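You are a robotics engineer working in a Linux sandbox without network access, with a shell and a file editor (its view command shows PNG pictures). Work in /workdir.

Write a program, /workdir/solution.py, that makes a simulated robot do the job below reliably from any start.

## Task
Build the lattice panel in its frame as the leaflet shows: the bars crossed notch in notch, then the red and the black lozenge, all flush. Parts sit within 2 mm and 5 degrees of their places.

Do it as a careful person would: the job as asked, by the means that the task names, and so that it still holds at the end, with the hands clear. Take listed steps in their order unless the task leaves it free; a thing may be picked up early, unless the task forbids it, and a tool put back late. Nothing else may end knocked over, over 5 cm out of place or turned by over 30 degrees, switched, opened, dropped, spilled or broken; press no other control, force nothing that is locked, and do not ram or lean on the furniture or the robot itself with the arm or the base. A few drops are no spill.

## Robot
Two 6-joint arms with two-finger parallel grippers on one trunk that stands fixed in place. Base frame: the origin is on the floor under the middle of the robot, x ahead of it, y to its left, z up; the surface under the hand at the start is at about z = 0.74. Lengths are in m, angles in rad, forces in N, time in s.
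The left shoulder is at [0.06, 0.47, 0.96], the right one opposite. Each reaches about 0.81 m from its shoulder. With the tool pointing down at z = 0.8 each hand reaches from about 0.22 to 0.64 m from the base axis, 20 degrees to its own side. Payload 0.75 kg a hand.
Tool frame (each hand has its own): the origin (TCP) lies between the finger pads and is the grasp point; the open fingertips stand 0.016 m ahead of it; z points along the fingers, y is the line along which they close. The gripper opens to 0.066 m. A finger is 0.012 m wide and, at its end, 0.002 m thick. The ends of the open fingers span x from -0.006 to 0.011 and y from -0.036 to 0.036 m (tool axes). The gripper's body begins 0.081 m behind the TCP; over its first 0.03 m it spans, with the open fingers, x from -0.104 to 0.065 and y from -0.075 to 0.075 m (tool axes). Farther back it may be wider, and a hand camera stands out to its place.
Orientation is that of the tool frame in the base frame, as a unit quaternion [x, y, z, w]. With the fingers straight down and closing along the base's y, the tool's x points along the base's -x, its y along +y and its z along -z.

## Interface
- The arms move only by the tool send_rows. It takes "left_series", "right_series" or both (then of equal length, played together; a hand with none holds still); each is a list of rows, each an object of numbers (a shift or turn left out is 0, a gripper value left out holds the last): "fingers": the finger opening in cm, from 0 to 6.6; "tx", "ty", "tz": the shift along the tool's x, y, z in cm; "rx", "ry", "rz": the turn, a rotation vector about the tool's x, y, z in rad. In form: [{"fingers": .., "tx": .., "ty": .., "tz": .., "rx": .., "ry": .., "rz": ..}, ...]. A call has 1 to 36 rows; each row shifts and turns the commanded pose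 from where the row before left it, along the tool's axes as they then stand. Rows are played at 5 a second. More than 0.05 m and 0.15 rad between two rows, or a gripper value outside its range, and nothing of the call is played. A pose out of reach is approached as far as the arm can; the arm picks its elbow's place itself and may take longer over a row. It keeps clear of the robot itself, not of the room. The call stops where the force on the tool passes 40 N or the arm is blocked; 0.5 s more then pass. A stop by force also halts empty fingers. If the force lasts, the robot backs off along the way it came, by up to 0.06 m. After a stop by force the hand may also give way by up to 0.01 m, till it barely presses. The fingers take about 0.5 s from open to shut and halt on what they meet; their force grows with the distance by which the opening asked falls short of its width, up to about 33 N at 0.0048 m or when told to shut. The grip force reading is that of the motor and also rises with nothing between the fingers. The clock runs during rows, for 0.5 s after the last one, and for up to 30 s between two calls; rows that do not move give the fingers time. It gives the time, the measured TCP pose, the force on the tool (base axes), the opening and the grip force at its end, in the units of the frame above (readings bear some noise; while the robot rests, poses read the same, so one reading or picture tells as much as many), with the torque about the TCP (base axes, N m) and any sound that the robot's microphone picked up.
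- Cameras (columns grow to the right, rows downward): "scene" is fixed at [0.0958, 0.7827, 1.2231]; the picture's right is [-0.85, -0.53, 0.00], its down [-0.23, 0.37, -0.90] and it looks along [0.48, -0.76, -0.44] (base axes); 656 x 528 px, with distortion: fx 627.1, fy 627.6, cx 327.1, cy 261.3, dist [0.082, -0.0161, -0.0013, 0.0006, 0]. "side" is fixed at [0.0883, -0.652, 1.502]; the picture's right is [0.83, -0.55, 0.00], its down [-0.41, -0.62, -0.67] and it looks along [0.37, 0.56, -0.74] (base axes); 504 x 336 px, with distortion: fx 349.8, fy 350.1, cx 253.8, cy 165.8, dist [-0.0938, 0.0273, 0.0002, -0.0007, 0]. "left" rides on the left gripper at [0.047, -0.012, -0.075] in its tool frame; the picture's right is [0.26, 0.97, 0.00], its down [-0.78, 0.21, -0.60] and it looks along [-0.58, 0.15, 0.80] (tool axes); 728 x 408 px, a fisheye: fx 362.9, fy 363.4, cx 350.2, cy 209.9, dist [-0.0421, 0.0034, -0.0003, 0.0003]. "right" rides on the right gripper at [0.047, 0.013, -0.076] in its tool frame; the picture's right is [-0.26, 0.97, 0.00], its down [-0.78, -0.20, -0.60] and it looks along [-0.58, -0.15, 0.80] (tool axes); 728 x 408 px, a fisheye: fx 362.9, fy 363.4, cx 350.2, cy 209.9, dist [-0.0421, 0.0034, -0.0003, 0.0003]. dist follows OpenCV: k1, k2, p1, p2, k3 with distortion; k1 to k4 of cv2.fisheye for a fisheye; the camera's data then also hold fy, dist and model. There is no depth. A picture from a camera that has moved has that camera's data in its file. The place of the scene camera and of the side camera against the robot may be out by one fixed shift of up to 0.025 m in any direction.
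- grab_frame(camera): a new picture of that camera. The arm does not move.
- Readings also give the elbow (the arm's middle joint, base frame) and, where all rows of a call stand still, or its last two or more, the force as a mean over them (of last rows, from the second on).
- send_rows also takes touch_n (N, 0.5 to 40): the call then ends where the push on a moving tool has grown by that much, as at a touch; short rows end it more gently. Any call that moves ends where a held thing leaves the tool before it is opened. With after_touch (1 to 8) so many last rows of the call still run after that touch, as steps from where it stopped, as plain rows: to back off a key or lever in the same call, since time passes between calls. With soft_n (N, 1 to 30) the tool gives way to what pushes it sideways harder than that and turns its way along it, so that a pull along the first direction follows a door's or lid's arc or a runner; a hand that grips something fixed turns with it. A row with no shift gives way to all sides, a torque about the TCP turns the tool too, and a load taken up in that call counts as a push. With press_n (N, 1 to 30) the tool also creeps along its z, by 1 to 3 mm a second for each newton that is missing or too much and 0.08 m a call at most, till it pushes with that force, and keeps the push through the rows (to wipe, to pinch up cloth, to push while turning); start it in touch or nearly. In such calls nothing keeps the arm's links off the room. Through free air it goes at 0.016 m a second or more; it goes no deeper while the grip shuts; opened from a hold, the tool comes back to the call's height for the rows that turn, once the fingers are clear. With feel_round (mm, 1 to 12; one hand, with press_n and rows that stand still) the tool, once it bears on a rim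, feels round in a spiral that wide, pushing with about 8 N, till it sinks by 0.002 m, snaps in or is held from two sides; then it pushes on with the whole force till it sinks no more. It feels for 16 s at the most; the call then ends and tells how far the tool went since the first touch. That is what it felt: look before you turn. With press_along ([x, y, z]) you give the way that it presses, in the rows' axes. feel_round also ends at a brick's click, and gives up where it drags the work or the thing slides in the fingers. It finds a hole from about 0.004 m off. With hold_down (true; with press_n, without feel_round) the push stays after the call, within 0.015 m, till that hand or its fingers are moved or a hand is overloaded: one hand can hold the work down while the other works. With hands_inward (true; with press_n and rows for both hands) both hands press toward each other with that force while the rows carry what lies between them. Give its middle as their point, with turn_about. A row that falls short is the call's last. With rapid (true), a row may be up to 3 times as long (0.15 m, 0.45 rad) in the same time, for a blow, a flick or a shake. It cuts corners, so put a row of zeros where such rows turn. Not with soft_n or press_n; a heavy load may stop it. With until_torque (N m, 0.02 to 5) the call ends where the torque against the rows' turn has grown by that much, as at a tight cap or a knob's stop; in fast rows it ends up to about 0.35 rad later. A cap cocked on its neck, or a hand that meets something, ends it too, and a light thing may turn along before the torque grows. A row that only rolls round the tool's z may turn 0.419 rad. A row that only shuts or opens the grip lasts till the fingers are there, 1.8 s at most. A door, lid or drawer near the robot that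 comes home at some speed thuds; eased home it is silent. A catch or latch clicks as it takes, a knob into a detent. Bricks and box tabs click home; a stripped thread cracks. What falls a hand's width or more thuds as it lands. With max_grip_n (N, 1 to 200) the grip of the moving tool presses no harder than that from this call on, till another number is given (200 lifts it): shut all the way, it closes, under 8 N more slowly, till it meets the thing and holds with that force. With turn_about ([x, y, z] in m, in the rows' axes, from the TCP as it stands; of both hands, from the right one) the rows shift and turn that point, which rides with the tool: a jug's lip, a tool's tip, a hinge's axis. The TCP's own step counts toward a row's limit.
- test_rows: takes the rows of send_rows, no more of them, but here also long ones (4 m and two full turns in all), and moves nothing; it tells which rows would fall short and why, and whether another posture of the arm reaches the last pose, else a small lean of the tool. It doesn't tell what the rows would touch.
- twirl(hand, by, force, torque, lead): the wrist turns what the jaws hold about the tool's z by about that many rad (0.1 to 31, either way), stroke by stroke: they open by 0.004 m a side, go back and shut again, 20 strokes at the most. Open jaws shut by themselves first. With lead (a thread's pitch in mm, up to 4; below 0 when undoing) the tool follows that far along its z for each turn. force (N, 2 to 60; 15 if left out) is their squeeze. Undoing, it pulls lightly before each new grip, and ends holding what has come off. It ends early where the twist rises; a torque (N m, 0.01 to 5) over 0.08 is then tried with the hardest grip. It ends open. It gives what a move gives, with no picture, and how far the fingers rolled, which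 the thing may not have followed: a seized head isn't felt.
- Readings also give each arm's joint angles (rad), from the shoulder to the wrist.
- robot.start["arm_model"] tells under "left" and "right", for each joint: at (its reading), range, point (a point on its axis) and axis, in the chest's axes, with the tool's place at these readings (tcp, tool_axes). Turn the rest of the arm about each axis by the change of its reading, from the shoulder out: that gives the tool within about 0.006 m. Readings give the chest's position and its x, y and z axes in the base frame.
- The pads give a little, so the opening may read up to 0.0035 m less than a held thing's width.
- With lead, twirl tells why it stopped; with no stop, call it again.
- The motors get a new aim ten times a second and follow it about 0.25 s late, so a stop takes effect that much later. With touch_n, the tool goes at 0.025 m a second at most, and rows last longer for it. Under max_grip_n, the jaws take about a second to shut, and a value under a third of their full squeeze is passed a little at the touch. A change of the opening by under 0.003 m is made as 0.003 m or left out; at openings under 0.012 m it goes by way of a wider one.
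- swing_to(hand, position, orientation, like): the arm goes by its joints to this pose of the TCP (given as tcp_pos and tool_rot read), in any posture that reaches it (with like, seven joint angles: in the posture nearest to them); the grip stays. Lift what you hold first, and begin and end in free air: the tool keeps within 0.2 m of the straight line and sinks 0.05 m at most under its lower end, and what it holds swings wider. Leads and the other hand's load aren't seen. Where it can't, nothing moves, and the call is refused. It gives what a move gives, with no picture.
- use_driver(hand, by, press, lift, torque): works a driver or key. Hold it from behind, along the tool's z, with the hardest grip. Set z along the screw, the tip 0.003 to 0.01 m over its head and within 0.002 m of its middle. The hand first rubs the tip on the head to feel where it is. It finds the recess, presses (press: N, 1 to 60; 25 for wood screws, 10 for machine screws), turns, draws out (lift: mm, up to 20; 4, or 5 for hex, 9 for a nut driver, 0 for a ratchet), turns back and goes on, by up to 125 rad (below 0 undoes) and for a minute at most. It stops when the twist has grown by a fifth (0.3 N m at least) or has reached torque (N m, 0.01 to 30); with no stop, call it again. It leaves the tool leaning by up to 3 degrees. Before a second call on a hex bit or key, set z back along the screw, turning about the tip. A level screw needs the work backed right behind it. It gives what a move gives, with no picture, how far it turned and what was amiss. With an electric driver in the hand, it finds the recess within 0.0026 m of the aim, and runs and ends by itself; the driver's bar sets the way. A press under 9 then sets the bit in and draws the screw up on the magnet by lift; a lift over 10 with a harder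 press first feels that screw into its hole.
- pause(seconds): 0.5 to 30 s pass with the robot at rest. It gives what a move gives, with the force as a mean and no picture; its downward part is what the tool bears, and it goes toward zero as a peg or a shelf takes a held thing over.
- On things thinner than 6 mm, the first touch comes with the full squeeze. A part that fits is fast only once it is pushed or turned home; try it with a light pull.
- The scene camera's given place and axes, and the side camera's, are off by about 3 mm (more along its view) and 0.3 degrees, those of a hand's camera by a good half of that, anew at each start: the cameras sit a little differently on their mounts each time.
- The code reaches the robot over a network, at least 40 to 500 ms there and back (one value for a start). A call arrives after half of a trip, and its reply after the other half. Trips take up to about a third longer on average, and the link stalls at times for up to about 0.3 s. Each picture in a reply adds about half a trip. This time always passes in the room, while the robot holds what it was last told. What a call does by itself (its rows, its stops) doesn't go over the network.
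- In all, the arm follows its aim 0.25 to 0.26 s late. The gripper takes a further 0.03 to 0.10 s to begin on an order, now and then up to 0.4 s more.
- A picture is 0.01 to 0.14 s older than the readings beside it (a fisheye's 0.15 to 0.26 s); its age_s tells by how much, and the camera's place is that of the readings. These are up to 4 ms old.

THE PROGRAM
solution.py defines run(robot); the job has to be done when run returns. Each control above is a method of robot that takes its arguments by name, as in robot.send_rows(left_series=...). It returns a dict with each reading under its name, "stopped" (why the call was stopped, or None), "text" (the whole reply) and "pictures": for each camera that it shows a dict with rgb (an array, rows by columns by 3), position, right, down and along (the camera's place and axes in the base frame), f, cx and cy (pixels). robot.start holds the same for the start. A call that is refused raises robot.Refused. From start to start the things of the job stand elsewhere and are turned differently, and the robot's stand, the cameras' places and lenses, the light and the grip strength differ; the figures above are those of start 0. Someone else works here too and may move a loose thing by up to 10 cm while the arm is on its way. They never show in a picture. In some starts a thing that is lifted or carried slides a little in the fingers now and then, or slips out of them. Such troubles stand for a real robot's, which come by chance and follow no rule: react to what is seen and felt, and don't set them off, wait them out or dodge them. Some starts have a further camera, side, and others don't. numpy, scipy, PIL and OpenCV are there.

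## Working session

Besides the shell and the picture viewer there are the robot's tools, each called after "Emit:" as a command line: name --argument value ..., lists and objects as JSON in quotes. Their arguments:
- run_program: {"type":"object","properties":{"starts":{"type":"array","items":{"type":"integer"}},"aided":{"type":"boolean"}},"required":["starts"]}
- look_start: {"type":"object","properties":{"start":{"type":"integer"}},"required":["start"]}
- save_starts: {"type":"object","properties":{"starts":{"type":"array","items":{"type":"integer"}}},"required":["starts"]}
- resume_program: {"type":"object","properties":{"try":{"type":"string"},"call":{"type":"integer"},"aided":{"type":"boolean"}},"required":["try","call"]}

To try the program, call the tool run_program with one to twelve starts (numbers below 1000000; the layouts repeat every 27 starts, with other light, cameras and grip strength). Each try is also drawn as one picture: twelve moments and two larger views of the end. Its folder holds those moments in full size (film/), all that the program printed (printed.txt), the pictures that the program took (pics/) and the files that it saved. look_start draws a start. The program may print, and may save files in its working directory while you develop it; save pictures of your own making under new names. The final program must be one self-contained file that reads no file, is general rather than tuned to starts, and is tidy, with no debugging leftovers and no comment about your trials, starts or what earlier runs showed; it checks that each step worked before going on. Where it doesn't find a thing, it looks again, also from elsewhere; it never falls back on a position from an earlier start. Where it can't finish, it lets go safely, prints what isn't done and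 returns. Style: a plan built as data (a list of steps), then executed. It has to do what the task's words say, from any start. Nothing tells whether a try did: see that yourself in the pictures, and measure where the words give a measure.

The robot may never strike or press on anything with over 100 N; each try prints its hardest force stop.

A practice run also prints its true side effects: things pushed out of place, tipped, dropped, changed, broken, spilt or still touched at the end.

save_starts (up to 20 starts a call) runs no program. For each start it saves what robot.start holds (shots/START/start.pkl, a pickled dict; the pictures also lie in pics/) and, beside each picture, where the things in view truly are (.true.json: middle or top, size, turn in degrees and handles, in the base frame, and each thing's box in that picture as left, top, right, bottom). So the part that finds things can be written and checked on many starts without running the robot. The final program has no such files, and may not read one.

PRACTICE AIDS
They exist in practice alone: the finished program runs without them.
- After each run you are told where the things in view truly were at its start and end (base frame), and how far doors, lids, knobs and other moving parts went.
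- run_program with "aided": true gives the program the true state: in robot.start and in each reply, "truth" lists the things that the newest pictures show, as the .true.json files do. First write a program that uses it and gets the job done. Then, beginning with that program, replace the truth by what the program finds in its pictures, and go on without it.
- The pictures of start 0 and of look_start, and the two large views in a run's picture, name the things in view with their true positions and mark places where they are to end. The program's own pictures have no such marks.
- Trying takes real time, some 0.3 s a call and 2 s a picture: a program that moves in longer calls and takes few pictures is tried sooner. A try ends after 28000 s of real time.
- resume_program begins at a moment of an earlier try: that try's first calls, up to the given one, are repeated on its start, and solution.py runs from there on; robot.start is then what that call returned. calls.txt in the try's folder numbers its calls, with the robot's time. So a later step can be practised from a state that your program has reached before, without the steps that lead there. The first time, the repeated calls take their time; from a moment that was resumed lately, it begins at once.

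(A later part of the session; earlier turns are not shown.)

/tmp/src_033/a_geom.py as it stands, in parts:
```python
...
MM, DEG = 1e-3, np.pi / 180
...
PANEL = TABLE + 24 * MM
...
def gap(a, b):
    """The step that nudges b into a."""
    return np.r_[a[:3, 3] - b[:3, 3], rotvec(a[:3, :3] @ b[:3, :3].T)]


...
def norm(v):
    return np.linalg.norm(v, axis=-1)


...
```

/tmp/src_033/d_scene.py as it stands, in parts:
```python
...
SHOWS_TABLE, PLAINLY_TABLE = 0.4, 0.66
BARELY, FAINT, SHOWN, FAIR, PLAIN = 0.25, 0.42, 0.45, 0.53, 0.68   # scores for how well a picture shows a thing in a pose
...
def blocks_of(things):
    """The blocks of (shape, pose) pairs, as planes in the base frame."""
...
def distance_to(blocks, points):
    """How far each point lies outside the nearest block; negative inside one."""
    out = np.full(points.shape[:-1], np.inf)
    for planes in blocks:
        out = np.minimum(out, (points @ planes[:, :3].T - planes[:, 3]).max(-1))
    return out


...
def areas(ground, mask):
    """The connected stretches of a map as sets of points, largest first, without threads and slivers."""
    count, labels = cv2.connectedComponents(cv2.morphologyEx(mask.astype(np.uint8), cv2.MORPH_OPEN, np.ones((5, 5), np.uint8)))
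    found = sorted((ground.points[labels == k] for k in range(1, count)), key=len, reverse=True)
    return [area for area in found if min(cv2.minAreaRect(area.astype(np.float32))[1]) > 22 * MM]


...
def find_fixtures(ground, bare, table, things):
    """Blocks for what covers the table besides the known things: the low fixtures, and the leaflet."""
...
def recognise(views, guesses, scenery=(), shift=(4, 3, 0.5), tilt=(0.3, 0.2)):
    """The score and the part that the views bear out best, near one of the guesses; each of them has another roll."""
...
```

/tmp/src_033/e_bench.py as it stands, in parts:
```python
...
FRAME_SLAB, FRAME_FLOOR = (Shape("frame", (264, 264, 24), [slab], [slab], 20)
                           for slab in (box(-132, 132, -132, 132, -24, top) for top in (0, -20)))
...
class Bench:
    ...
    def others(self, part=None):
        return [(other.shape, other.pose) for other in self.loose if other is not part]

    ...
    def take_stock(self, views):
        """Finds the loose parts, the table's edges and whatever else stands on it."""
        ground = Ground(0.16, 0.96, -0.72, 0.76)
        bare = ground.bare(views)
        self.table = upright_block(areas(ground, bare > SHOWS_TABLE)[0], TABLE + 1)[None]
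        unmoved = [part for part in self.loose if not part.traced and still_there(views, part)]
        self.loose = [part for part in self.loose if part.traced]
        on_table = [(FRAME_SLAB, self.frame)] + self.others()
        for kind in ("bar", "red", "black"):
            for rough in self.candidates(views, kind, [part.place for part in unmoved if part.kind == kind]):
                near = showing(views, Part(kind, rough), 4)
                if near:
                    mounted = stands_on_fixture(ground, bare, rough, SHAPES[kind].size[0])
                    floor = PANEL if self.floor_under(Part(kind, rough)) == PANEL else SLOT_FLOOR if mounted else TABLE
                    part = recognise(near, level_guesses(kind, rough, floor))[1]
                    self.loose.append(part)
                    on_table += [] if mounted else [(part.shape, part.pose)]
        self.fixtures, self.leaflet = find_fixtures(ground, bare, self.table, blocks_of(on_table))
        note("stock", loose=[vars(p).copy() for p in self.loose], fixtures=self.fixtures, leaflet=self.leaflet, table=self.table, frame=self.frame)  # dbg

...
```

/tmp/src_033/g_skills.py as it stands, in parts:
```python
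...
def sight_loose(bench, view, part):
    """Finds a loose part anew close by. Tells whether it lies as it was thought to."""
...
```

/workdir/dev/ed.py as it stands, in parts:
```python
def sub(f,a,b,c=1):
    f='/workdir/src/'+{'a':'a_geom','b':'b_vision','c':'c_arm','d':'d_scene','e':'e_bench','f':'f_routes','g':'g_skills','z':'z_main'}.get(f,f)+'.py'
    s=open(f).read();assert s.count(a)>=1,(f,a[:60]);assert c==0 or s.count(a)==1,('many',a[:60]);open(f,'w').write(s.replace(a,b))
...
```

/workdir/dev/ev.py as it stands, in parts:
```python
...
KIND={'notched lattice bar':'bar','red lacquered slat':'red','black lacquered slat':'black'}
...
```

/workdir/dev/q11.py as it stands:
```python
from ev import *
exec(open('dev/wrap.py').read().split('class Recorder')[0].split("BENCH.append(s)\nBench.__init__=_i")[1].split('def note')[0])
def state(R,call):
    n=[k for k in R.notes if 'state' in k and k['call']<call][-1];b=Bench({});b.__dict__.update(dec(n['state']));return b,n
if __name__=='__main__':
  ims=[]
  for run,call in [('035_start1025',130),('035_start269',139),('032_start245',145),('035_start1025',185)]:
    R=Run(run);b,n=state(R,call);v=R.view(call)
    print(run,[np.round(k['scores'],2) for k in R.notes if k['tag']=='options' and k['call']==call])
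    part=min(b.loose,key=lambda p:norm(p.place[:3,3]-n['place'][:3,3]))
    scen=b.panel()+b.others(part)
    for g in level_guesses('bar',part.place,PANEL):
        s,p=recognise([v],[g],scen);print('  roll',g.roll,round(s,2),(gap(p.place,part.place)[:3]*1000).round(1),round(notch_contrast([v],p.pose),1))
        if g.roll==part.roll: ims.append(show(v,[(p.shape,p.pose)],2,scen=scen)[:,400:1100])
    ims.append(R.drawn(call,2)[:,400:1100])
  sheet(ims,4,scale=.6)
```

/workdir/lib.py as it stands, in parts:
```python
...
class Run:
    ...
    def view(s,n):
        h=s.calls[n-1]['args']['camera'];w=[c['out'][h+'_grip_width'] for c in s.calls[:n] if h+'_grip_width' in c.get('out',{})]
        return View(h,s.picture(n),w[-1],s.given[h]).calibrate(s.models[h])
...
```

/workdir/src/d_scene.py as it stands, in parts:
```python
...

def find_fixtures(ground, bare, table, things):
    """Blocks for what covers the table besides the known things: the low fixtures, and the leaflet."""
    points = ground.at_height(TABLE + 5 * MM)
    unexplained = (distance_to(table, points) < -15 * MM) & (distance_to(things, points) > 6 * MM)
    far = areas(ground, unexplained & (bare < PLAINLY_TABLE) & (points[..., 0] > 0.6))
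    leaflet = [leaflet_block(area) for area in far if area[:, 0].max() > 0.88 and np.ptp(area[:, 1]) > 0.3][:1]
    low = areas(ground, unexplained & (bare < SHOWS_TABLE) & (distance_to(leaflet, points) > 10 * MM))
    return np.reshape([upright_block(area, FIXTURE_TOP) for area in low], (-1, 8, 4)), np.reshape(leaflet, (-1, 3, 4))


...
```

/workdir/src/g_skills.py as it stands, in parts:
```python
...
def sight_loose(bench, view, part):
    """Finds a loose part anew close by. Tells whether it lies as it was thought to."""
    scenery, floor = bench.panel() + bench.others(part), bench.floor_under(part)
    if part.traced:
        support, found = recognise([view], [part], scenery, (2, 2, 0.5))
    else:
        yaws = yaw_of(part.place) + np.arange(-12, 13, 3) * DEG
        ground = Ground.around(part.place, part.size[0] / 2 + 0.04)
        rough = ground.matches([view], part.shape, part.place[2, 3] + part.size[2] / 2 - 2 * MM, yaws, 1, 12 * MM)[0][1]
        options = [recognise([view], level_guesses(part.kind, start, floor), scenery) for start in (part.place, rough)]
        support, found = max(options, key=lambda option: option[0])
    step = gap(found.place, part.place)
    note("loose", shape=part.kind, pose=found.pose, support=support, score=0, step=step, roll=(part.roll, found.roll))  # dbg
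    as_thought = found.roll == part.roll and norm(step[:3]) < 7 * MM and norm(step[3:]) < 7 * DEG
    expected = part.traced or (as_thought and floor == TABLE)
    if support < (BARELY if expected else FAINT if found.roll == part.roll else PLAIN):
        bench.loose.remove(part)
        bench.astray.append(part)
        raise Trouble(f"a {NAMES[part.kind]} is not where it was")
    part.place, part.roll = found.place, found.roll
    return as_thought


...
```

View /workdir/v/a.png

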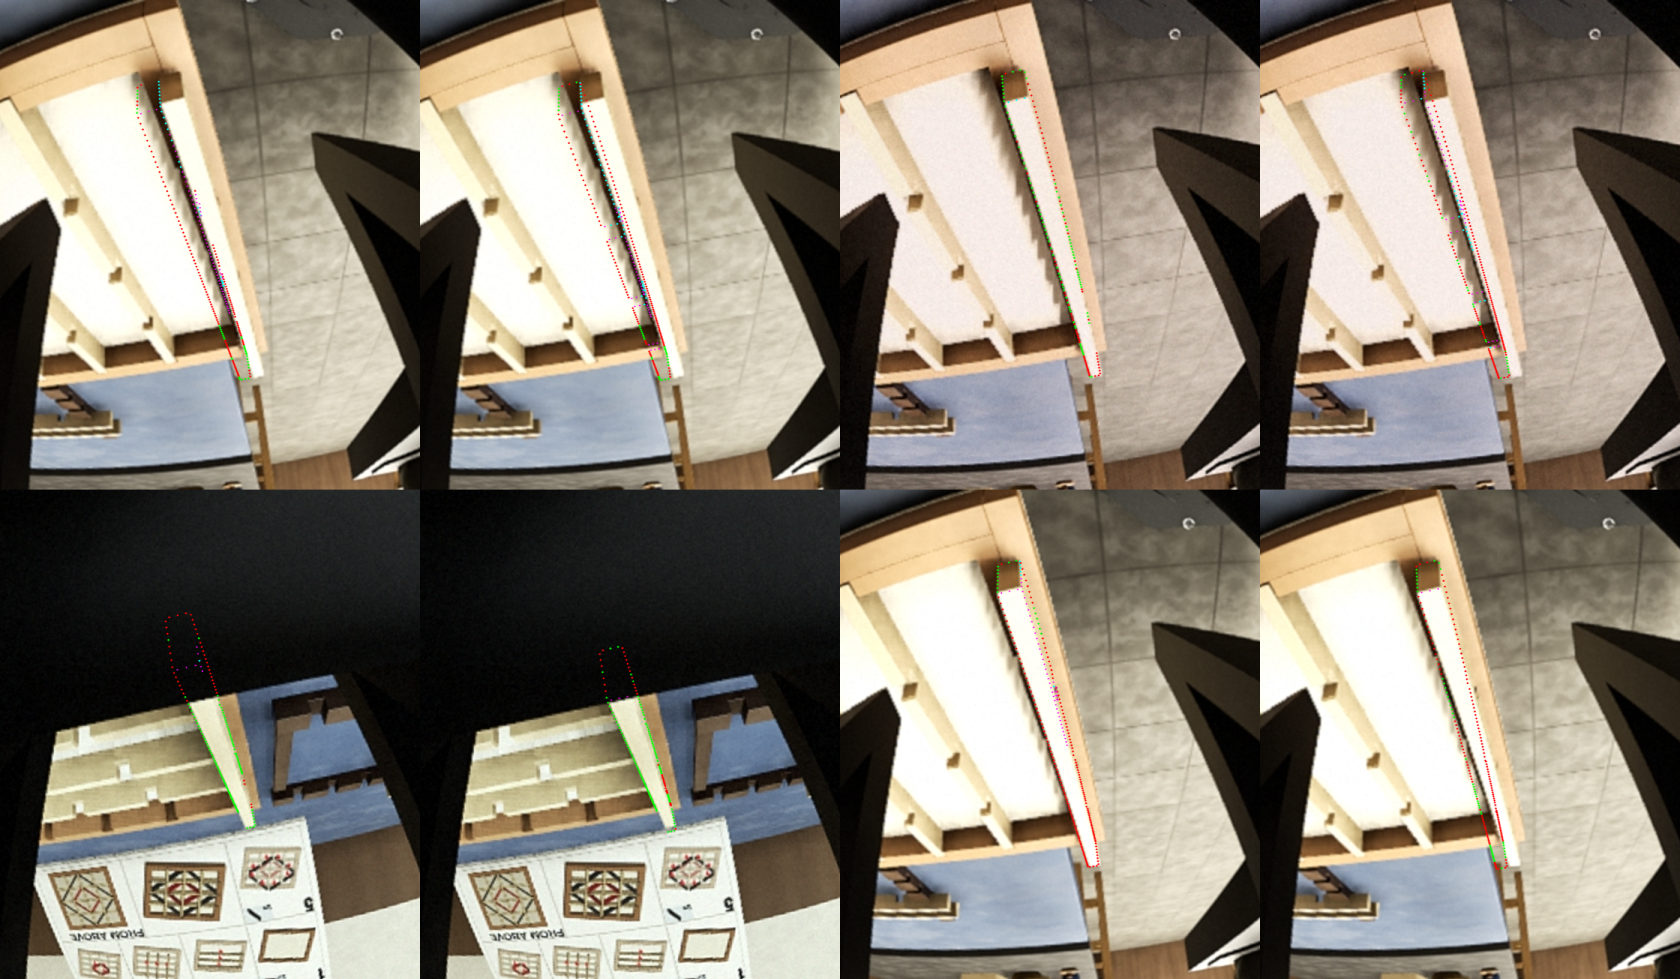

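```bash
cd /workdir && cat > dev/q12.py <<'EOF'
from q11 import *
# close looks that disagreed with the belief: who was right?
tot=0
for d in sorted(glob.glob('runs/029*')+glob.glob('runs/03*')):
    if not os.path.exists(d+'/log.pkl'): continue
    R=Run(os.path.basename(d))
    for l in R.notes:
        if l['tag']!='loose': continue
        tot+=1
        big=norm(l['step'][:2])>.007 or norm(l['step'][3:])>7*DEG
        if l['roll'][0]==l['roll'][1] and not big and l['support']>.42: continue
        if abs(l['step'][2]+.006)<.001 and l['shape']=='bar' and l['roll'][0]==l['roll'][1]: continue
        O=[np.round(k['scores'],2).tolist() for k in R.notes if k['tag']=='options' and k['call']==l['call']]
        if len(O)==1: continue
        was=l['pose'][:3,3]-l['step'][:3]
        T=[x for x in R.calls[l['call']-1]['out'].get('truth',[]) if KIND.get(x['name'])==l['shape'] and norm(np.array(x['centre'])-was)<.04]
        put=any(n['tag']=='set_down' and n['call']<l['call'] and norm(n['spot'][:2,3]-was[:2])<.008 for n in R.notes)
        print(d[5:],l['shape'],l['call'],'put' if put else '','surv',sum(n['tag']=='stock' and n['call']<l['call'] for n in R.notes),l['roll'],'%.2f'%l['support'],O[:2],(l['step'][:3]*1000).round().tolist(),round(l['step'][5]/DEG),'| was z %d'%(was[2]*1000),'true',[(((x['centre']-was)*1000).round().tolist(),x['tilt']) for x in T])
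print(tot)
EOF
./r dev/q12.py
```

```text
029_start138 bar 168  surv 1 (2, 2) 0.86 [[0.7, 0.32, 0.86, 0.27], [0.71, 0.41, 0.86, 0.46]] [1.0, 7.0, 0.0] -1 | was z 755 true [([-5.0, 8.0, 0.0], 180), ([-4.0, -26.0, 0.0], 180)]
029_start138 bar 188  surv 1 (2, 2) 0.83 [[0.68, 0.31, 0.83, 0.25], [0.68, 0.42, 0.83, 0.45]] [-0.0, 7.0, -0.0] -1 | was z 755 true [([-6.0, 8.0, 0.0], 180)]
029_start158 bar 111 put surv 1 (0, 0) 0.89 [[0.89, 0.46, 0.9, 0.4], [0.89, 0.46, 0.9, 0.4]] [-5.0, 5.0, -0.0] 0 | was z 750 true [([-2.0, 7.0, 0.0], 0)]
030_start169 bar 409 put surv 4 (2, 2) 0.87 [[0.71, 0.29, 0.87, 0.32], [0.72, 0.37, 0.87, 0.33]] [4.0, 6.0, -0.0] 0 | was z 750 true []
030_start169 black 522  surv 4 (0, 0) 0.63 [[0.63, 0.29], [0.57, 0.29]] [-2.0, 7.0, 0.0] 3 | was z 749 true []
030_start169 black 808 put surv 6 (1, 1) 0.41 [[0.13, 0.41], [0.07, 0.28]] [0.0, -0.0, -0.0] 3 | was z 743 true [([5.0, 7.0, -0.0], 90)]
030_start169 black 895  surv 7 (1, 1) 0.32 [[0.12, 0.32], [0.13, 0.32]] [-1.0, -1.0, 1.0] 1 | was z 742 true [([4.0, 3.0, 0.0], 90)]
030_start172 black 299  surv 1 (0, 0) 0.56 [[0.48, 0.21], [0.56, 0.21]] [-1.0, 9.0, 0.0] 0 | was z 749 true []
030_start181 black 584 put surv 4 (0, 1) 0.61 [[0.53, 0.61], [0.54, 0.61]] [5.0, -7.0, -6.0] 1 | was z 749 true []
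030_start188 bar 419  surv 7 (3, 3) 0.38 [[0.34, 0.37, 0.25, 0.36], [0.27, 0.17, 0.26, 0.38]] [5.0, 13.0, 0.0] 0 | was z 767 true []
031_start202 bar 165 put surv 2 (1, 1) 0.90 [[0.32, 0.9, 0.39, 0.69], [0.48, 0.9, 0.46, 0.68]] [-7.0, -2.0, -1.0] 0 | was z 744 true []
031_start202 bar 167  surv 2 (1, 1) 0.49 [[0.29, 0.21, 0.37, 0.18], [0.13, 0.49, 0.41, 0.45]] [-22.0, 7.0, 0.0] -1 | was z 743 true []
031_start202 bar 169  surv 2 (1, 1) 0.62 [[0.35, 0.62, 0.46, 0.46], [0.35, 0.62, 0.45, 0.44]] [-9.0, -6.0, 0.0] 1 | was z 743 true []
031_start202 black 704  surv 5 (0, 0) 0.48 [[0.48, 0.3], [0.48, 0.38]] [-3.0, 7.0, 0.0] 0 | was z 749 true []
031_start204 bar 352  surv 5 (3, 3) 0.57 [[0.32, 0.46, 0.43, 0.57], [0.4, 0.43, 0.44, 0.53]] [8.0, 2.0, 1.0] 0 | was z 767 true []
031_start204 bar 415  surv 6 (3, 3) 0.56 [[0.24, 0.46, 0.31, 0.56], [0.28, 0.45, 0.38, 0.56]] [7.0, 5.0, 0.0] 0 | was z 767 true []
031_start204 bar 417  surv 6 (3, 3) 0.55 [[0.4, 0.49, 0.49, 0.55], [0.39, 0.5, 0.5, 0.54]] [11.0, 0.0, -0.0] 0 | was z 767 true []
031_start204 bar 479  surv 7 (3, 3) 0.52 [[0.34, 0.46, 0.44, 0.52], [0.39, 0.45, 0.45, 0.52]] [9.0, 2.0, 1.0] 0 | was z 767 true []
031_start204 bar 542  surv 8 (3, 3) 0.51 [[0.32, 0.43, 0.39, 0.51], [0.34, 0.44, 0.44, 0.51]] [8.0, 2.0, 1.0] 0 | was z 767 true []
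031_start204 bar 544  surv 8 (3, 3) 0.62 [[0.28, 0.46, 0.37, 0.62], [0.35, 0.51, 0.45, 0.62]] [-17.0, -0.0, 0.0] 0 | was z 768 true []
031_start204 bar 546  surv 8 (3, 3) 0.61 [[0.32, 0.5, 0.3, 0.61], [0.34, 0.44, 0.41, 0.54]] [8.0, 1.0, -1.0] 0 | was z 768 true []
031_start204 bar 548  surv 8 (3, 3) 0.52 [[0.32, 0.51, 0.43, 0.52], [0.42, 0.47, 0.39, 0.52]] [8.0, -0.0, 0.0] 0 | was z 767 true []
031_start204 bar 550  surv 8 (3, 3) 0.62 [[0.4, 0.47, 0.37, 0.62], [0.31, 0.44, 0.4, 0.62]] [-16.0, -0.0, -0.0] 0 | was z 768 true []
031_start204 bar 552  surv 8 (3, 3) 0.58 [[0.32, 0.49, 0.27, 0.58], [0.36, 0.43, 0.43, 0.53]] [8.0, 1.0, -0.0] 0 | was z 768 true []
031_start204 bar 595  surv 9 (3, 3) 0.54 [[0.33, 0.45, 0.39, 0.54], [0.38, 0.45, 0.44, 0.53]] [8.0, 2.0, 0.0] 0 | was z 767 true []
031_start204 bar 597  surv 9 (3, 3) 0.58 [[0.27, 0.47, 0.4, 0.58], [0.31, 0.47, 0.39, 0.58]] [-16.0, -0.0, -0.0] 0 | was z 768 true []
031_start204 bar 599  surv 9 (3, 3) 0.61 [[0.3, 0.5, 0.38, 0.61], [0.35, 0.44, 0.41, 0.54]] [8.0, 1.0, -0.0] 0 | was z 768 true []
031_start204 bar 601  surv 9 (3, 3) 0.52 [[0.41, 0.46, 0.48, 0.52], [0.39, 0.47, 0.43, 0.5]] [7.0, -0.0, 1.0] 0 | was z 767 true []
031_start204 bar 603  surv 9 (3, 3) 0.62 [[0.29, 0.46, 0.46, 0.55], [0.33, 0.5, 0.4, 0.62]] [-15.0, -1.0, -1.0] 0 | was z 768 true []
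031_start204 bar 605  surv 9 (3, 3) 0.60 [[0.37, 0.5, 0.39, 0.6], [0.4, 0.45, 0.41, 0.53]] [8.0, 1.0, -0.0] 0 | was z 768 true []
031_start204 bar 648  surv 10 (3, 3) 0.52 [[0.31, 0.43, 0.39, 0.52], [0.31, 0.43, 0.44, 0.5]] [8.0, 2.0, 1.0] 0 | was z 767 true []
031_start204 bar 650  surv 10 (3, 3) 0.64 [[0.26, 0.47, 0.45, 0.51], [0.41, 0.5, 0.45, 0.64]] [-19.0, -0.0, -2.0] 0 | was z 768 true []
031_start204 bar 652  surv 10 (3, 3) 0.60 [[0.29, 0.5, 0.38, 0.6], [0.34, 0.49, 0.41, 0.53]] [11.0, 0.0, 1.0] 0 | was z 767 true []
031_start204 bar 654  surv 10 (3, 3) 0.51 [[0.29, 0.48, 0.4, 0.46], [0.39, 0.39, 0.41, 0.51]] [9.0, 0.0, 0.0] 0 | was z 767 true []
031_start204 bar 656  surv 10 (3, 3) 0.62 [[0.23, 0.47, 0.45, 0.56], [0.32, 0.43, 0.48, 0.62]] [-17.0, -1.0, 0.0] 0 | was z 767 true []
031_start204 bar 658  surv 10 (3, 3) 0.56 [[0.32, 0.52, 0.41, 0.56], [0.4, 0.46, 0.31, 0.53]] [8.0, 1.0, -0.0] 0 | was z 768 true []
031_start204 bar 665  surv 10 (3, 3) 0.58 [[0.29, 0.44, 0.36, 0.55], [0.39, 0.44, 0.55, 0.58]] [-11.0, -0.0, -1.0] 0 | was z 768 true []
031_start204 bar 667  surv 10 (3, 3) 0.62 [[0.47, 0.55, 0.51, 0.62], [0.39, 0.54, 0.56, 0.59]] [-8.0, 0.0, 0.0] 0 | was z 767 true []
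031_start206 red 352 put surv 2 (1, 1) 0.73 [[0.12, 0.73], [0.13, 0.73]] [8.0, -3.0, -0.0] 1 | was z 743 true [([9.0, -1.0, -0.0], 90)]
031_start211 black 544  surv 5 (0, 1) 0.62 [[0.55, 0.62], [0.56, 0.62]] [7.0, -5.0, -6.0] 0 | was z 749 true []
031_start215 black 991 put surv 7 (0, 1) 0.67 [[0.38, 0.3], [0.39, 0.67]] [17.0, -5.0, -6.0] -3 | was z 749 true [([12.0, -7.0, -6.0], 90)]
031_start219 red 588  surv 6 (0, 1) 0.85 [[0.36, 0.85], [0.35, 0.85]] [2.0, 9.0, -2.0] -7 | was z 755 true []
031_start223 bar 375 put surv 4 (2, 2) 0.85 [[0.6, 0.44, 0.85, 0.44], [0.61, 0.44, 0.84, 0.5]] [4.0, 6.0, -1.0] 0 | was z 774 true [([5.0, 9.0, 0.0], 180)]
031_start223 black 756  surv 6 (0, 0) 0.35 [[0.35, 0.15], [0.14, 0.27]] [-0.0, -1.0, 0.0] 2 | was z 749 true [([3.0, 4.0, -0.0], 0)]
031_start226 red 470 put surv 4 (1, 0) 0.32 [[0.16, 0.04], [0.32, 0.22]] [-9.0, -22.0, 6.0] 1 | was z 743 true []
032_start245 bar 145 put surv 1 (2, 2) 0.68 [[0.43, 0.39, 0.59, 0.45], [0.56, 0.37, 0.68, 0.44]] [21.0, -0.0, 0.0] 0 | was z 774 true [([-5.0, 3.0, 0.0], 180)]
032_start245 bar 147  surv 1 (2, 2) 0.68 [[0.53, 0.36, 0.66, 0.42], [0.55, 0.46, 0.68, 0.47]] [-11.0, -1.0, 0.0] 0 | was z 774 true [([-26.0, 3.0, -0.0], 180)]
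032_start245 bar 149  surv 1 (2, 2) 0.78 [[0.6, 0.49, 0.76, 0.46], [0.6, 0.48, 0.78, 0.47]] [-9.0, 1.0, -0.0] 0 | was z 774 true [([-15.0, 4.0, -0.0], 180)]
032_start245 bar 151 put surv 1 (2, 2) 0.71 [[0.57, 0.4, 0.69, 0.41], [0.58, 0.39, 0.71, 0.43]] [15.0, -0.0, 0.0] 0 | was z 773 true [([-6.0, 3.0, 0.0], 180)]
032_start245 bar 195 put surv 1 (2, 2) 0.92 [[0.74, 0.36, 0.91, 0.41], [0.75, 0.38, 0.92, 0.42]] [-13.0, -13.0, -1.0] 0 | was z 750 true [([-15.0, -7.0, 0.0], 180)]
032_start247 black 411  surv 1 (0, 0) 0.39 [[0.39, 0.17], [0.29, 0.36]] [-2.0, 2.0, -0.0] 1 | was z 749 true []
032_start250 black 265  surv 1 (0, 0) 0.63 [[0.61, 0.29], [0.63, 0.29]] [-2.0, 7.0, 0.0] 1 | was z 749 true []
032_start250 black 373  surv 1 (0, 0) 0.40 [[0.39, 0.15], [0.4, 0.25]] [-1.0, 1.0, 1.0] 1 | was z 749 true []
033_start255 black 466 put surv 1 (0, 1) 0.63 [[0.57, 0.49], [0.6, 0.63]] [5.0, -4.0, -6.0] 2 | was z 749 true [([-10.0, -7.0, -0.0], 0)]
033_start256 black 355  surv 1 (0, 0) 0.52 [[0.52, 0.17], [0.52, 0.19]] [-3.0, 7.0, -0.0] 1 | was z 749 true []
033_start257 black 467  surv 1 (1, 1) 0.41 [[0.18, 0.41], [0.21, 0.41]] [1.0, -4.0, 0.0] 0 | was z 743 true [([3.0, 5.0, -0.0], 90)]
033_start257 black 488 put surv 1 (1, 1) 0.42 [[0.26, 0.42], [0.26, 0.39]] [1.0, -2.0, 0.0] 0 | was z 743 true [([4.0, 8.0, -0.0], 90)]
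033_start261 black 295 put surv 1 (0, 1) 0.65 [[0.61, 0.64], [0.61, 0.65]] [6.0, -6.0, -6.0] 0 | was z 749 true []
033_start264 black 424  surv 1 (1, 0) 0.40 [[0.39, 0.38], [0.4, 0.4]] [4.0, -12.0, 6.0] -1 | was z 743 true [([2.0, 4.0, -1.0], 90)]
033_start265 black 530  surv 1 (1, 0) 0.39 [[0.39, 0.23], [0.37, 0.28]] [7.0, 3.0, 6.0] 0 | was z 743 true []
035_start1025 bar 130 put surv 1 (2, 0) 0.57 [[0.57, 0.44, 0.6, 0.49], [0.39, 0.46, 0.47, 0.5]] [8.0, 4.0, 0.0] 0 | was z 774 true [([-2.0, -1.0, 0.0], 180)]
035_start1033 black 435  surv 1 (0, 0) 0.38 [[0.36, 0.15], [0.38, 0.19]] [0.0, 1.0, 0.0] 1 | was z 749 true [([2.0, 3.0, -0.0], 0)]
035_start269 bar 139 put surv 1 (2, 0) 0.54 [[0.54, 0.37, 0.64, 0.47], [0.5, 0.44, 0.63, 0.47]] [9.0, 2.0, -0.0] 0 | was z 774 true [([-3.0, 0.0, 0.0], 180)]
035_start274 black 379  surv 1 (0, 0) 0.38 [[0.38, 0.24], [0.28, 0.17]] [1.0, 2.0, -0.0] 2 | was z 749 true []
1810
```

```bash
cd /workdir && cat > dev/e.py <<'EOF'
from ed import *
sub('g','''    if part.traced:
        support, found = recognise([view], [part], scenery, (2, 2, 0.5))
    else:
''','''    support, found = recognise([view], [part], scenery, (2, 2, 0.5))
    if not part.traced:
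''')
sub('g','''        support, found = max(options, key=lambda option: option[0])
    step = gap(found.place, part.place)
''','''        score, other = max(options, key=lambda option: option[0])
        doubtful = floor == PANEL or (other.roll != part.roll and score < PLAIN)     # a rail or a shadow may pass for a part
        if score > support + 0.15 or not doubtful:
            support, found = score, other
    step = gap(found.place, part.place)
''')
sub('d','''def find_fixtures(ground, bare, table, things):
    """Blocks for what covers the table besides the known things: the low fixtures, and the leaflet."""
''','''def find_fixtures(ground, bare, table, things, load):
    """Blocks for what covers the table besides the known things: the low fixtures with their load, and the leaflet."""
''')
sub('d','''    low = areas(ground, unexplained & (bare < SHOWS_TABLE) & (distance_to(leaflet, points) > 10 * MM))
''','''    covered = (bare < SHOWS_TABLE) | (distance_to(load, points) < 6 * MM)
    low = areas(ground, unexplained & covered & (distance_to(leaflet, points) > 10 * MM))
''')
sub('e','''        on_table = [(FRAME_SLAB, self.frame)] + self.others()
''','''        on_table, in_slots = [(FRAME_SLAB, self.frame)] + self.others(), []
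''')
sub('e','''                    on_table += [] if mounted else [(part.shape, part.pose)]
        self.fixtures, self.leaflet = find_fixtures(ground, bare, self.table, blocks_of(on_table))
''','''                    (in_slots if mounted else on_table).append((part.shape, part.pose))
        if not self.filled:     # little shows of the rack once it is emptied
            self.fixtures, self.leaflet = find_fixtures(ground, bare, self.table, blocks_of(on_table), blocks_of(in_slots))
''')
EOF
cd dev && python3 e.py && cd .. && grep -n "stock" src/e_bench.py; nproc; free -g | head -2
cat > dev/q13.py <<'EOF'
from q11 import *
from multiprocessing import Pool
# replay close looks with the new rule, where the old wide search was doubtful
def job(d):
    R=Run(os.path.basename(d));out=[]
    for l in R.notes:
        if l['tag']!='loose': continue
        O=[k for k in R.notes if k['tag']=='options' and k['call']==l['call']]
        if len(O)==1 or (l['roll'][0]==l['roll'][1] and l['pose'][2,3]<PANEL): continue
        b,n=state(R,l['call']);v=R.view(l['call'])
        was=l['pose'][:3,3]-l['step'][:3]
        part=min(b.loose,key=lambda p:norm(p.place[:3,3]-was));p0=part.place.copy()
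        try: ok=sight_loose(b,v,part)
        except Trouble: ok='astray'
        T=[x for x in R.calls[l['call']-1]['out'].get('truth',[]) if KIND.get(x['name'])==l['shape'] and norm(np.array(x['centre'])-was)<.04]
        new=gap(part.place,p0)
        if l['roll'][0]!=l['roll'][1] or norm((new-l['step'])[:3])>.0012 or ok is not True:
            out.append(' '.join(map(str,(d[5:],l['shape'],l['call'],'z%d'%(was[2]*1000),'old',l['roll'],(l['step'][:3]*1000).round(1),'new',ok,part.roll,(new[:3]*1000).round(1),round(new[5]/DEG,1),'true',[(((x['centre']-was)*1000).round().tolist(),x['tilt']) for x in T]))))
        else: out.append(None)
    return out
if __name__=='__main__':
    D=[d for d in sorted(glob.glob('runs/029*')+glob.glob('runs/03*')) if os.path.exists(d+'/log.pkl') and 'start204' not in d]
    with Pool(4) as p: O=sum(p.map(job,D,1),[])
    print(len(O),'looks');print('\n'.join(o for o in O if o))
EOF
time ./r dev/q13.py
```

```text
115:    def take_stock(self, views):
134:        note("stock", loose=[vars(p).copy() for p in self.loose], fixtures=self.fixtures, leaflet=self.leaflet, table=self.table, frame=self.frame)  # dbg
2
               total        used        free      shared  buff/cache   available
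Mem:               3           0           3           0           0           3
100 looks
029_start136 red 287 z773 old (0, 0) [ 0.1 -1.1 -0.1] new True 0 [ 0.1 -1.1 -0.1] -0.2 true [([5.0, 2.0, -0.0], 0)]
029_start136 black 361 z773 old (0, 0) [-0.2 -0.7 -0. ] new True 0 [-0.3 -0.7  0.1] -0.1 true [([5.0, 3.0, -0.0], 0)]
029_start136 black 397 z773 old (0, 0) [ 0.7 -1.2 -0.2] new True 0 [ 0.7 -1.2 -0.1] -0.2 true [([5.0, 3.0, -0.0], 0)]
029_start137 bar 143 z774 old (2, 2) [ 1.3 -0.4 -0.2] new True 2 [3.8 0.1 0.2] 0.2 true [([-5.0, 4.0, 0.0], 180)]
029_start139 red 187 z773 old (0, 0) [ 0.1 -1.5 -0.2] new True 0 [ 0.1 -1.3  0. ] 0.3 true [([5.0, -2.0, -0.0], 0)]
029_start139 black 277 z773 old (0, 0) [ 0.8 -1.8  0.2] new True 0 [ 0.8 -1.8 -0. ] -0.3 true [([5.0, -1.0, -0.0], 0)]
029_start139 black 312 z773 old (0, 0) [ 1.3 -1.2 -0.3] new True 0 [ 1.3 -1.3 -0.5] 0.3 true [([6.0, -1.0, -0.0], 0)]
029_start143 red 203 z773 old (0, 0) [-1.9 -4.  -0. ] new True 0 [-2.1 -3.2  0.2] 0.5 true [([-2.0, -0.0, -0.0], 0)]
029_start143 black 319 z773 old (0, 0) [-2.1 -3.4  0.3] new True 0 [-2.1 -3.5 -0.2] -0.2 true [([-2.0, -1.0, -0.0], 0)]
029_start152 red 208 z773 old (0, 0) [ 0.3 -1.2 -0.1] new True 0 [ 0.2 -1.3 -0.2] -0.6 true [([2.0, 2.0, -0.0], 0)]
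029_start158 bar 165 z774 old (2, 2) [ 0.5 -0.2 -0.2] new True 2 [ 0.2 -0.2 -0.2] 0.1 true [([3.0, 1.0, 0.0], 180)]
029_start159 red 254 z773 old (0, 0) [-0.9 -2.3 -0. ] new True 0 [-0.9 -2.3  0.1] -0.6 true [([1.0, 2.0, -0.0], 0)]
029_start161 bar 148 z774 old (2, 2) [ 1.1  2.  -0.1] new True 2 [ 1.2  1.7 -0.1] 0.1 true [([-2.0, 2.0, 0.0], 180)]
029_start161 red 222 z773 old (0, 0) [ 0.5 -0.6 -0.2] new True 0 [ 0.5 -0.9 -0.2] -0.5 true [([-1.0, -1.0, -0.0], 0)]
029_start161 black 332 z773 old (0, 0) [ 0.6 -1.  -0.1] new True 0 [ 0.5 -0.8  0.1] -0.4 true [([-1.0, -1.0, -0.0], 0)]
029_start161 black 368 z773 old (0, 0) [ 0.9  0.3 -0.3] new True 0 [ 0.9  0.4 -0.3] -0.5 true [([-2.0, 1.0, -0.0], 0)]
029_start178 red 214 z773 old (0, 0) [ 0.4  0.7 -0.2] new True 0 [ 0.4  0.7 -0.3] -0.2 true [([-3.0, -0.0, -0.0], 0)]
029_start178 black 318 z773 old (0, 0) [ 0.5 -0.4  0.4] new True 0 [ 0.6 -0.6  0. ] -0.6 true [([-4.0, -1.0, -0.0], 0)]
029_start178 black 354 z773 old (0, 0) [ 1.3 -0.3  0.1] new True 0 [ 1.2 -0.2  0.2] -0.1 true []
030_start175 red 289 z773 old (0, 0) [ 0.6  1.  -0.3] new True 0 [ 0.5  1.2 -0.3] -0.3 true [([-1.0, 3.0, -0.0], 0)]
030_start175 black 504 z773 old (0, 0) [ 0.4  1.8 -0.2] new True 0 [ 0.6  0.8 -0.1] -1.1 true [([-1.0, 3.0, -0.0], 0)]
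030_start175 black 539 z773 old (0, 0) [ 0.9 -0.7 -0.4] new True 0 [ 0.9 -0.7 -0.4] -0.4 true [([-1.0, 2.0, -0.0], 0)]
030_start177 red 188 z773 old (0, 0) [-1.1 -2.1 -0.4] new True 0 [-1.  -2.  -0.4] -0.3 true [([4.0, -3.0, -0.0], 0)]
030_start181 red 300 z773 old (0, 0) [ 0.1 -0.  -0.5] new True 0 [ 0.1  0.  -0.3] -0.6 true [([4.0, -3.0, -0.0], 0)]
030_start181 black 413 z773 old (0, 0) [ 0.2 -1.1  0.1] new True 0 [ 0.2 -0.9  0.1] -0.4 true [([4.0, -4.0, -0.0], 0)]
030_start181 black 584 z749 old (0, 1) [ 5.1 -6.6 -5.9] new True 0 [-2.4  4.8 -0.2] 0.6 true []
030_start188 bar 419 z767 old (3, 3) [ 4.9 13.2  0.5] new astray 3 [0. 0. 0.] 0.0 true []
030_start189 black 451 z773 old (0, 0) [-0.1 -3.8  0.2] new True 0 [-0.1 -3.7  0.4] -0.5 true [([-2.0, -0.0, -0.0], 0)]
030_start189 black 546 z773 old (0, 0) [-0.4 -3.1  0.2] new True 0 [-0.5 -2.9  0.4] -0.4 true [([-2.0, -1.0, -0.0], 0)]
030_start189 black 581 z773 old (0, 0) [-0.3 -2.8  0.2] new True 0 [-0.3 -2.8  0.1] -0.4 true []
031_start202 red 431 z773 old (0, 0) [-0.3  0.2 -0.3] new True 0 [-0.2 -0.1 -0.4] -0.5 true [([-2.0, 3.0, -0.0], 0)]
031_start202 black 524 z773 old (0, 0) [-0.1  0.9 -0.1] new True 0 [ 0.7  0.1 -0.3] -0.3 true [([-2.0, 5.0, -0.0], 0)]
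031_start202 black 559 z773 old (0, 0) [-0.3 -0.7 -0.1] new True 0 [-0.3 -0.7 -0.1] -1.2 true [([-2.0, 3.0, -0.0], 0)]
031_start203 red 242 z773 old (0, 0) [ 0.9 -2.  -0.1] new True 0 [ 1.  -2.  -0.1] 0.3 true [([1.0, 1.0, -0.0], 0)]
031_start203 black 836 z773 old (0, 0) [ 1.5 -2.2 -0.4] new True 0 [ 2.2 -2.2  0. ] 0.1 true [([0.0, 2.0, -0.0], 0)]
031_start206 red 201 z773 old (0, 0) [ 0.4 -1.7 -0.3] new True 0 [-0.7 -1.7 -0. ] -0.6 true [([1.0, 1.0, -0.0], 0)]
031_start211 black 544 z749 old (0, 1) [ 6.9 -4.8 -5.9] new True 0 [1.4 0.3 0.2] -0.5 true []
031_start215 bar 244 z774 old (2, 2) [ 2.3  2.2 -0.2] new True 2 [ 2.3  2.2 -0.2] -0.2 true [([-1.0, 0.0, 0.0], 180)]
031_start215 bar 335 z774 old (2, 2) [2.3 1.9 0.1] new True 2 [ 2.4  2.3 -0.1] -0.0 true [([-2.0, 0.0, 0.0], 180)]
031_start215 red 560 z773 old (0, 0) [ 0.5 -0.8 -0. ] new True 0 [ 0.5 -0.7 -0. ] -0.4 true [([-0.0, -2.0, -0.0], 0)]
031_start215 black 652 z773 old (0, 0) [0.5 0.1 0.1] new True 0 [0.5 0.2 0.2] 0.1 true [([-1.0, -1.0, -0.0], 0)]
031_start215 black 745 z773 old (0, 0) [ 1.3 -1.2  0.3] new True 0 [ 1.3 -1.3  0.1] -0.2 true [([-0.0, -3.0, -0.0], 0)]
031_start215 black 991 z749 old (0, 1) [16.6 -5.1 -5.9] new astray 0 [0. 0. 0.] 0.0 true [([12.0, -7.0, -6.0], 90)]
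031_start216 red 242 z773 old (0, 0) [-0.2 -1.7  0.1] new True 0 [-0.1 -1.8  0.1] -0.3 true [([-2.0, 1.0, -0.0], 0)]
031_start216 black 423 z773 old (0, 0) [ 0.4 -3.   0.2] new True 0 [ 0.3 -2.8  0.5] -0.4 true [([-2.0, -1.0, -0.0], 0)]
031_start219 red 588 z755 old (0, 1) [ 2.  9. -2.] new False 1 [ 2.  9. -2.] -7.1 true []
031_start223 bar 375 z774 old (2, 2) [ 4.2  6.1 -0.7] new False 2 [ 4.2  5.9 -0.6] 0.4 true [([5.0, 9.0, 0.0], 180)]
031_start223 bar 377 z773 old (2, 2) [-0.1 -0.3  0.2] new True 2 [-0.1 -0.5 -0.4] -0.1 true [([0.0, 2.0, 1.0], 180)]
031_start226 red 356 z773 old (0, 0) [ 0.6 -1.5 -0.5] new True 0 [ 0.6 -1.6 -0.3] -0.7 true [([-2.0, 5.0, -0.0], 0)]
031_start226 red 470 z743 old (1, 0) [ -9.5 -21.6   6.5] new astray 1 [0. 0. 0.] 0.0 true []
032_start243 red 187 z773 old (0, 0) [-1.1 -1.9 -0.2] new True 0 [-1.1 -2.  -0.1] -0.3 true [([-2.0, 1.0, -0.0], 0)]
032_start243 black 279 z773 old (0, 0) [-0.6 -2.2  0.2] new True 0 [-0.6 -1.9  0.5] -0.5 true [([-2.0, 1.0, -0.0], 0)]
032_start243 black 314 z773 old (0, 0) [-1.3 -2.1 -0.1] new True 0 [-1.3 -2.2 -0.3] -0.6 true []
032_start244 red 236 z773 old (0, 0) [-0.1  0.5 -0. ] new True 0 [ 0.2 -0.3 -0.4] -0.7 true [([5.0, 3.0, -0.0], 0)]
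032_start244 black 347 z773 old (0, 0) [ 0.3 -0.6  0. ] new True 0 [ 0.1 -0.4  0.2] -1.0 true [([5.0, 3.0, -0.0], 0)]
032_start245 bar 145 z774 old (2, 2) [21.2 -0.1  0.1] new True 2 [ 0.4 -0.6  0.1] -0.1 true [([-5.0, 3.0, 0.0], 180)]
032_start245 bar 147 z774 old (2, 2) [-11.4  -1.1   0.1] new True 2 [-2.5 -1.  -0.3] -0.0 true [([-26.0, 3.0, -0.0], 180)]
032_start245 bar 149 z774 old (2, 2) [-8.9  1.1 -0.3] new True 2 [-0.6  1.1 -0.3] -0.1 true [([-15.0, 4.0, -0.0], 180)]
032_start245 bar 151 z773 old (2, 2) [14.9 -0.1  0.3] new True 2 [ 1.  -0.2  0. ] -0.3 true [([-6.0, 3.0, 0.0], 180)]
032_start245 bar 153 z774 old (2, 2) [ 1.3 -0.9  0. ] new True 2 [ 0.9 -0.9  0.1] -0.4 true [([-21.0, 3.0, -0.0], 180)]
032_start246 red 214 z773 old (0, 0) [-0.7 -1.5 -0.3] new True 0 [-0.7 -1.5 -0.3] -0.6 true [([-6.0, 0.0, -0.0], 0)]
032_start251 red 206 z773 old (0, 0) [-0.6 -2.2  0.1] new True 0 [-0.6 -2.2 -0.1] -0.4 true [([-0.0, 0.0, -0.0], 0)]
032_start251 black 330 z773 old (0, 0) [-1.  -5.2  0.1] new True 0 [-1.  -4.2  0.2] -0.2 true [([-1.0, -2.0, -0.0], 0)]
032_start254 red 188 z773 old (0, 0) [-1.1  2.5 -0.2] new True 0 [-1.1  2.3 -0.2] -0.4 true [([-5.0, 7.0, -0.0], 0)]
032_start254 black 301 z773 old (0, 0) [-0.6  2.6  0.1] new True 0 [-0.6  2.5 -0.3] 0.1 true [([-5.0, 6.0, -0.0], 0)]
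033_start255 red 201 z773 old (0, 0) [-0.2  0.3 -0.3] new True 0 [-0.1  0.3 -0.2] -0.6 true [([-7.0, -4.0, -0.0], 0)]
033_start255 black 327 z773 old (0, 0) [-2.5  0.2 -0.2] new True 0 [-2.5  0.2 -0.2] -0.8 true [([-9.0, -4.0, -0.0], 0)]
033_start255 black 466 z749 old (0, 1) [ 5.4 -3.6 -6. ] new True 0 [ 0.5  2.  -0.2] -0.7 true [([-10.0, -7.0, -0.0], 0)]
033_start256 red 174 z773 old (0, 0) [ 0.4 -0.3 -0.2] new True 0 [ 0.3 -0.4 -0.2] -0.8 true [([-2.0, 3.0, -0.0], 0)]
033_start256 black 265 z773 old (0, 0) [ 0.6 -0.2  0.1] new True 0 [ 0.5 -0.2  0.1] -0.8 true [([-1.0, 4.0, -0.0], 0)]
033_start256 black 300 z773 old (0, 0) [ 0.2 -0.2 -0.6] new True 0 [ 0.1 -0.2 -0.2] -0.7 true [([-1.0, 3.0, -0.0], 0)]
033_start257 black 316 z773 old (0, 0) [ 0.5 -2.4  0. ] new True 0 [-0.7 -1.7 -0.1] -0.4 true [([-0.0, 2.0, -0.0], 0)]
033_start258 red 186 z773 old (0, 0) [ 2.3 -1.4 -0.1] new True 0 [ 2.4 -1.4 -0.2] -0.5 true [([8.0, -3.0, -0.0], 0)]
033_start259 red 199 z773 old (0, 0) [ 0.4  1.  -0.7] new True 0 [ 0.3  0.9 -0.5] -0.7 true [([-4.0, 0.0, -0.0], 0)]
033_start259 black 303 z773 old (0, 0) [-0.5  0.9 -0.1] new True 0 [-0.6  0.7 -0.3] -0.3 true []
033_start259 black 338 z773 old (0, 0) [ 0.9  0.  -0.2] new True 0 [ 1.   0.1 -0.2] -0.3 true [([-4.0, -1.0, -0.0], 0)]
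033_start260 red 198 z773 old (0, 0) [ 0.4 -0.4 -0.2] new True 0 [ 0.1 -0.5  0.1] -0.3 true [([1.0, 2.0, -0.0], 0)]
033_start261 red 220 z773 old (0, 0) [-0.8  0.9 -0.6] new True 0 [-0.9  0.9 -0.4] -0.3 true [([-2.0, 0.0, -0.0], 0)]
033_start261 black 295 z749 old (0, 1) [ 6.3 -5.8 -6.1] new True 0 [ 0.8 -0.1 -0.2] -0.1 true []
033_start261 black 381 z773 old (0, 0) [-0.6  0.5 -0.1] new True 0 [-0.8  0.5 -0.2] -0.6 true [([-2.0, 1.0, -0.0], 0)]
033_start262 red 192 z773 old (0, 0) [-2.1  2.  -0.4] new True 0 [-2.1  1.9 -0.6] -0.2 true [([3.0, -1.0, -0.0], 0)]
033_start262 black 302 z773 old (0, 0) [-2.1  1.3 -0.1] new True 0 [-2.1  1.3 -0.1] -0.8 true [([4.0, -1.0, -0.0], 0)]
033_start264 black 424 z743 old (1, 0) [  4.4 -11.9   5.5] new True 1 [ 1.6 -0.1  0.1] -1.8 true [([2.0, 4.0, -1.0], 90)]
033_start265 black 530 z743 old (1, 0) [6.5 3.5 5.6] new astray 1 [0. 0. 0.] 0.0 true []
033_start266 bar 131 z774 old (2, 2) [-0.7 -0.2 -0. ] new True 2 [-0.4 -0.1 -0.2] -0.1 true [([1.0, 0.0, 0.0], 180)]
035_start1025 bar 130 z774 old (2, 0) [8.2 4.  0.4] new True 2 [3.9 1.8 0.3] -1.7 true [([-2.0, -1.0, 0.0], 180)]
035_start1025 red 353 z773 old (0, 0) [ 0.8 -1.9 -0.3] new True 0 [ 0.7 -1.6  0. ] -0.6 true [([-2.0, -2.0, -0.0], 0)]
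035_start1025 black 443 z773 old (0, 0) [ 0.2 -1.   0.3] new True 0 [ 0.2 -1.   0.2] -0.6 true [([-1.0, -2.0, -0.0], 0)]
035_start1025 black 478 z773 old (0, 0) [ 0.4 -1.7 -0.7] new True 0 [ 0.5 -1.9 -0.5] -0.4 true [([-1.0, -3.0, -0.0], 0)]
035_start269 bar 139 z774 old (2, 0) [ 8.5  1.7 -0.1] new True 2 [0.7 3.2 0.2] 0.2 true [([-3.0, 0.0, 0.0], 180)]
035_start269 red 315 z773 old (0, 0) [-0.2 -1.  -0.5] new True 0 [-0.3 -0.8 -0.2] -0.4 true [([-3.0, -1.0, -0.0], 0)]
035_start269 black 409 z773 old (0, 0) [-0.1  0.   0.2] new True 0 [-0.  -0.3  0.3] -0.8 true [([-2.0, -0.0, -0.0], 0)]
035_start269 black 444 z773 old (0, 0) [ 0.3 -0.6  0. ] new True 0 [ 0.4 -0.7  0. ] -0.2 true [([-2.0, -1.0, -0.0], 0)]
035_start270 red 185 z773 old (0, 0) [ 0.1 -4.8 -0. ] new True 0 [ 0.2 -4.7  0. ] -0.8 true [([-2.0, -3.0, -0.0], 0)]
035_start270 black 274 z773 old (0, 0) [ 0.3 -3.7  0.3] new True 0 [ 0.2 -3.9  0.2] -1.1 true [([-2.0, -0.0, -0.0], 0)]
035_start270 black 309 z773 old (0, 0) [ 0.  -2.8 -0.1] new True 0 [ 0.  -2.9  0.1] -0.4 true []
035_start271 red 236 z773 old (0, 0) [-0.4  0.6 -0.1] new True 0 [-0.3  0.4 -0.1] 0.0 true [([4.0, 3.0, -0.0], 0)]
035_start271 black 311 z773 old (0, 0) [-0.9  0.3  0.1] new True 0 [-0.9  0.5  0.1] 0.1 true [([5.0, 2.0, -0.0], 0)]
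035_start271 black 347 z773 old (0, 0) [-1.   1.1  0.1] new True 0 [0.  0.5 0. ] 0.1 true [([4.0, 2.0, -0.0], 0)]
035_start272 bar 144 z774 old (2, 2) [ 0.5 -0.2 -0.2] new True 2 [ 0.4 -0.2 -0.2] -0.1 true [([-5.0, 3.0, 0.0], 180)]
real	0m28.402s
user	0m54.170s
sys	0m1.963s
```

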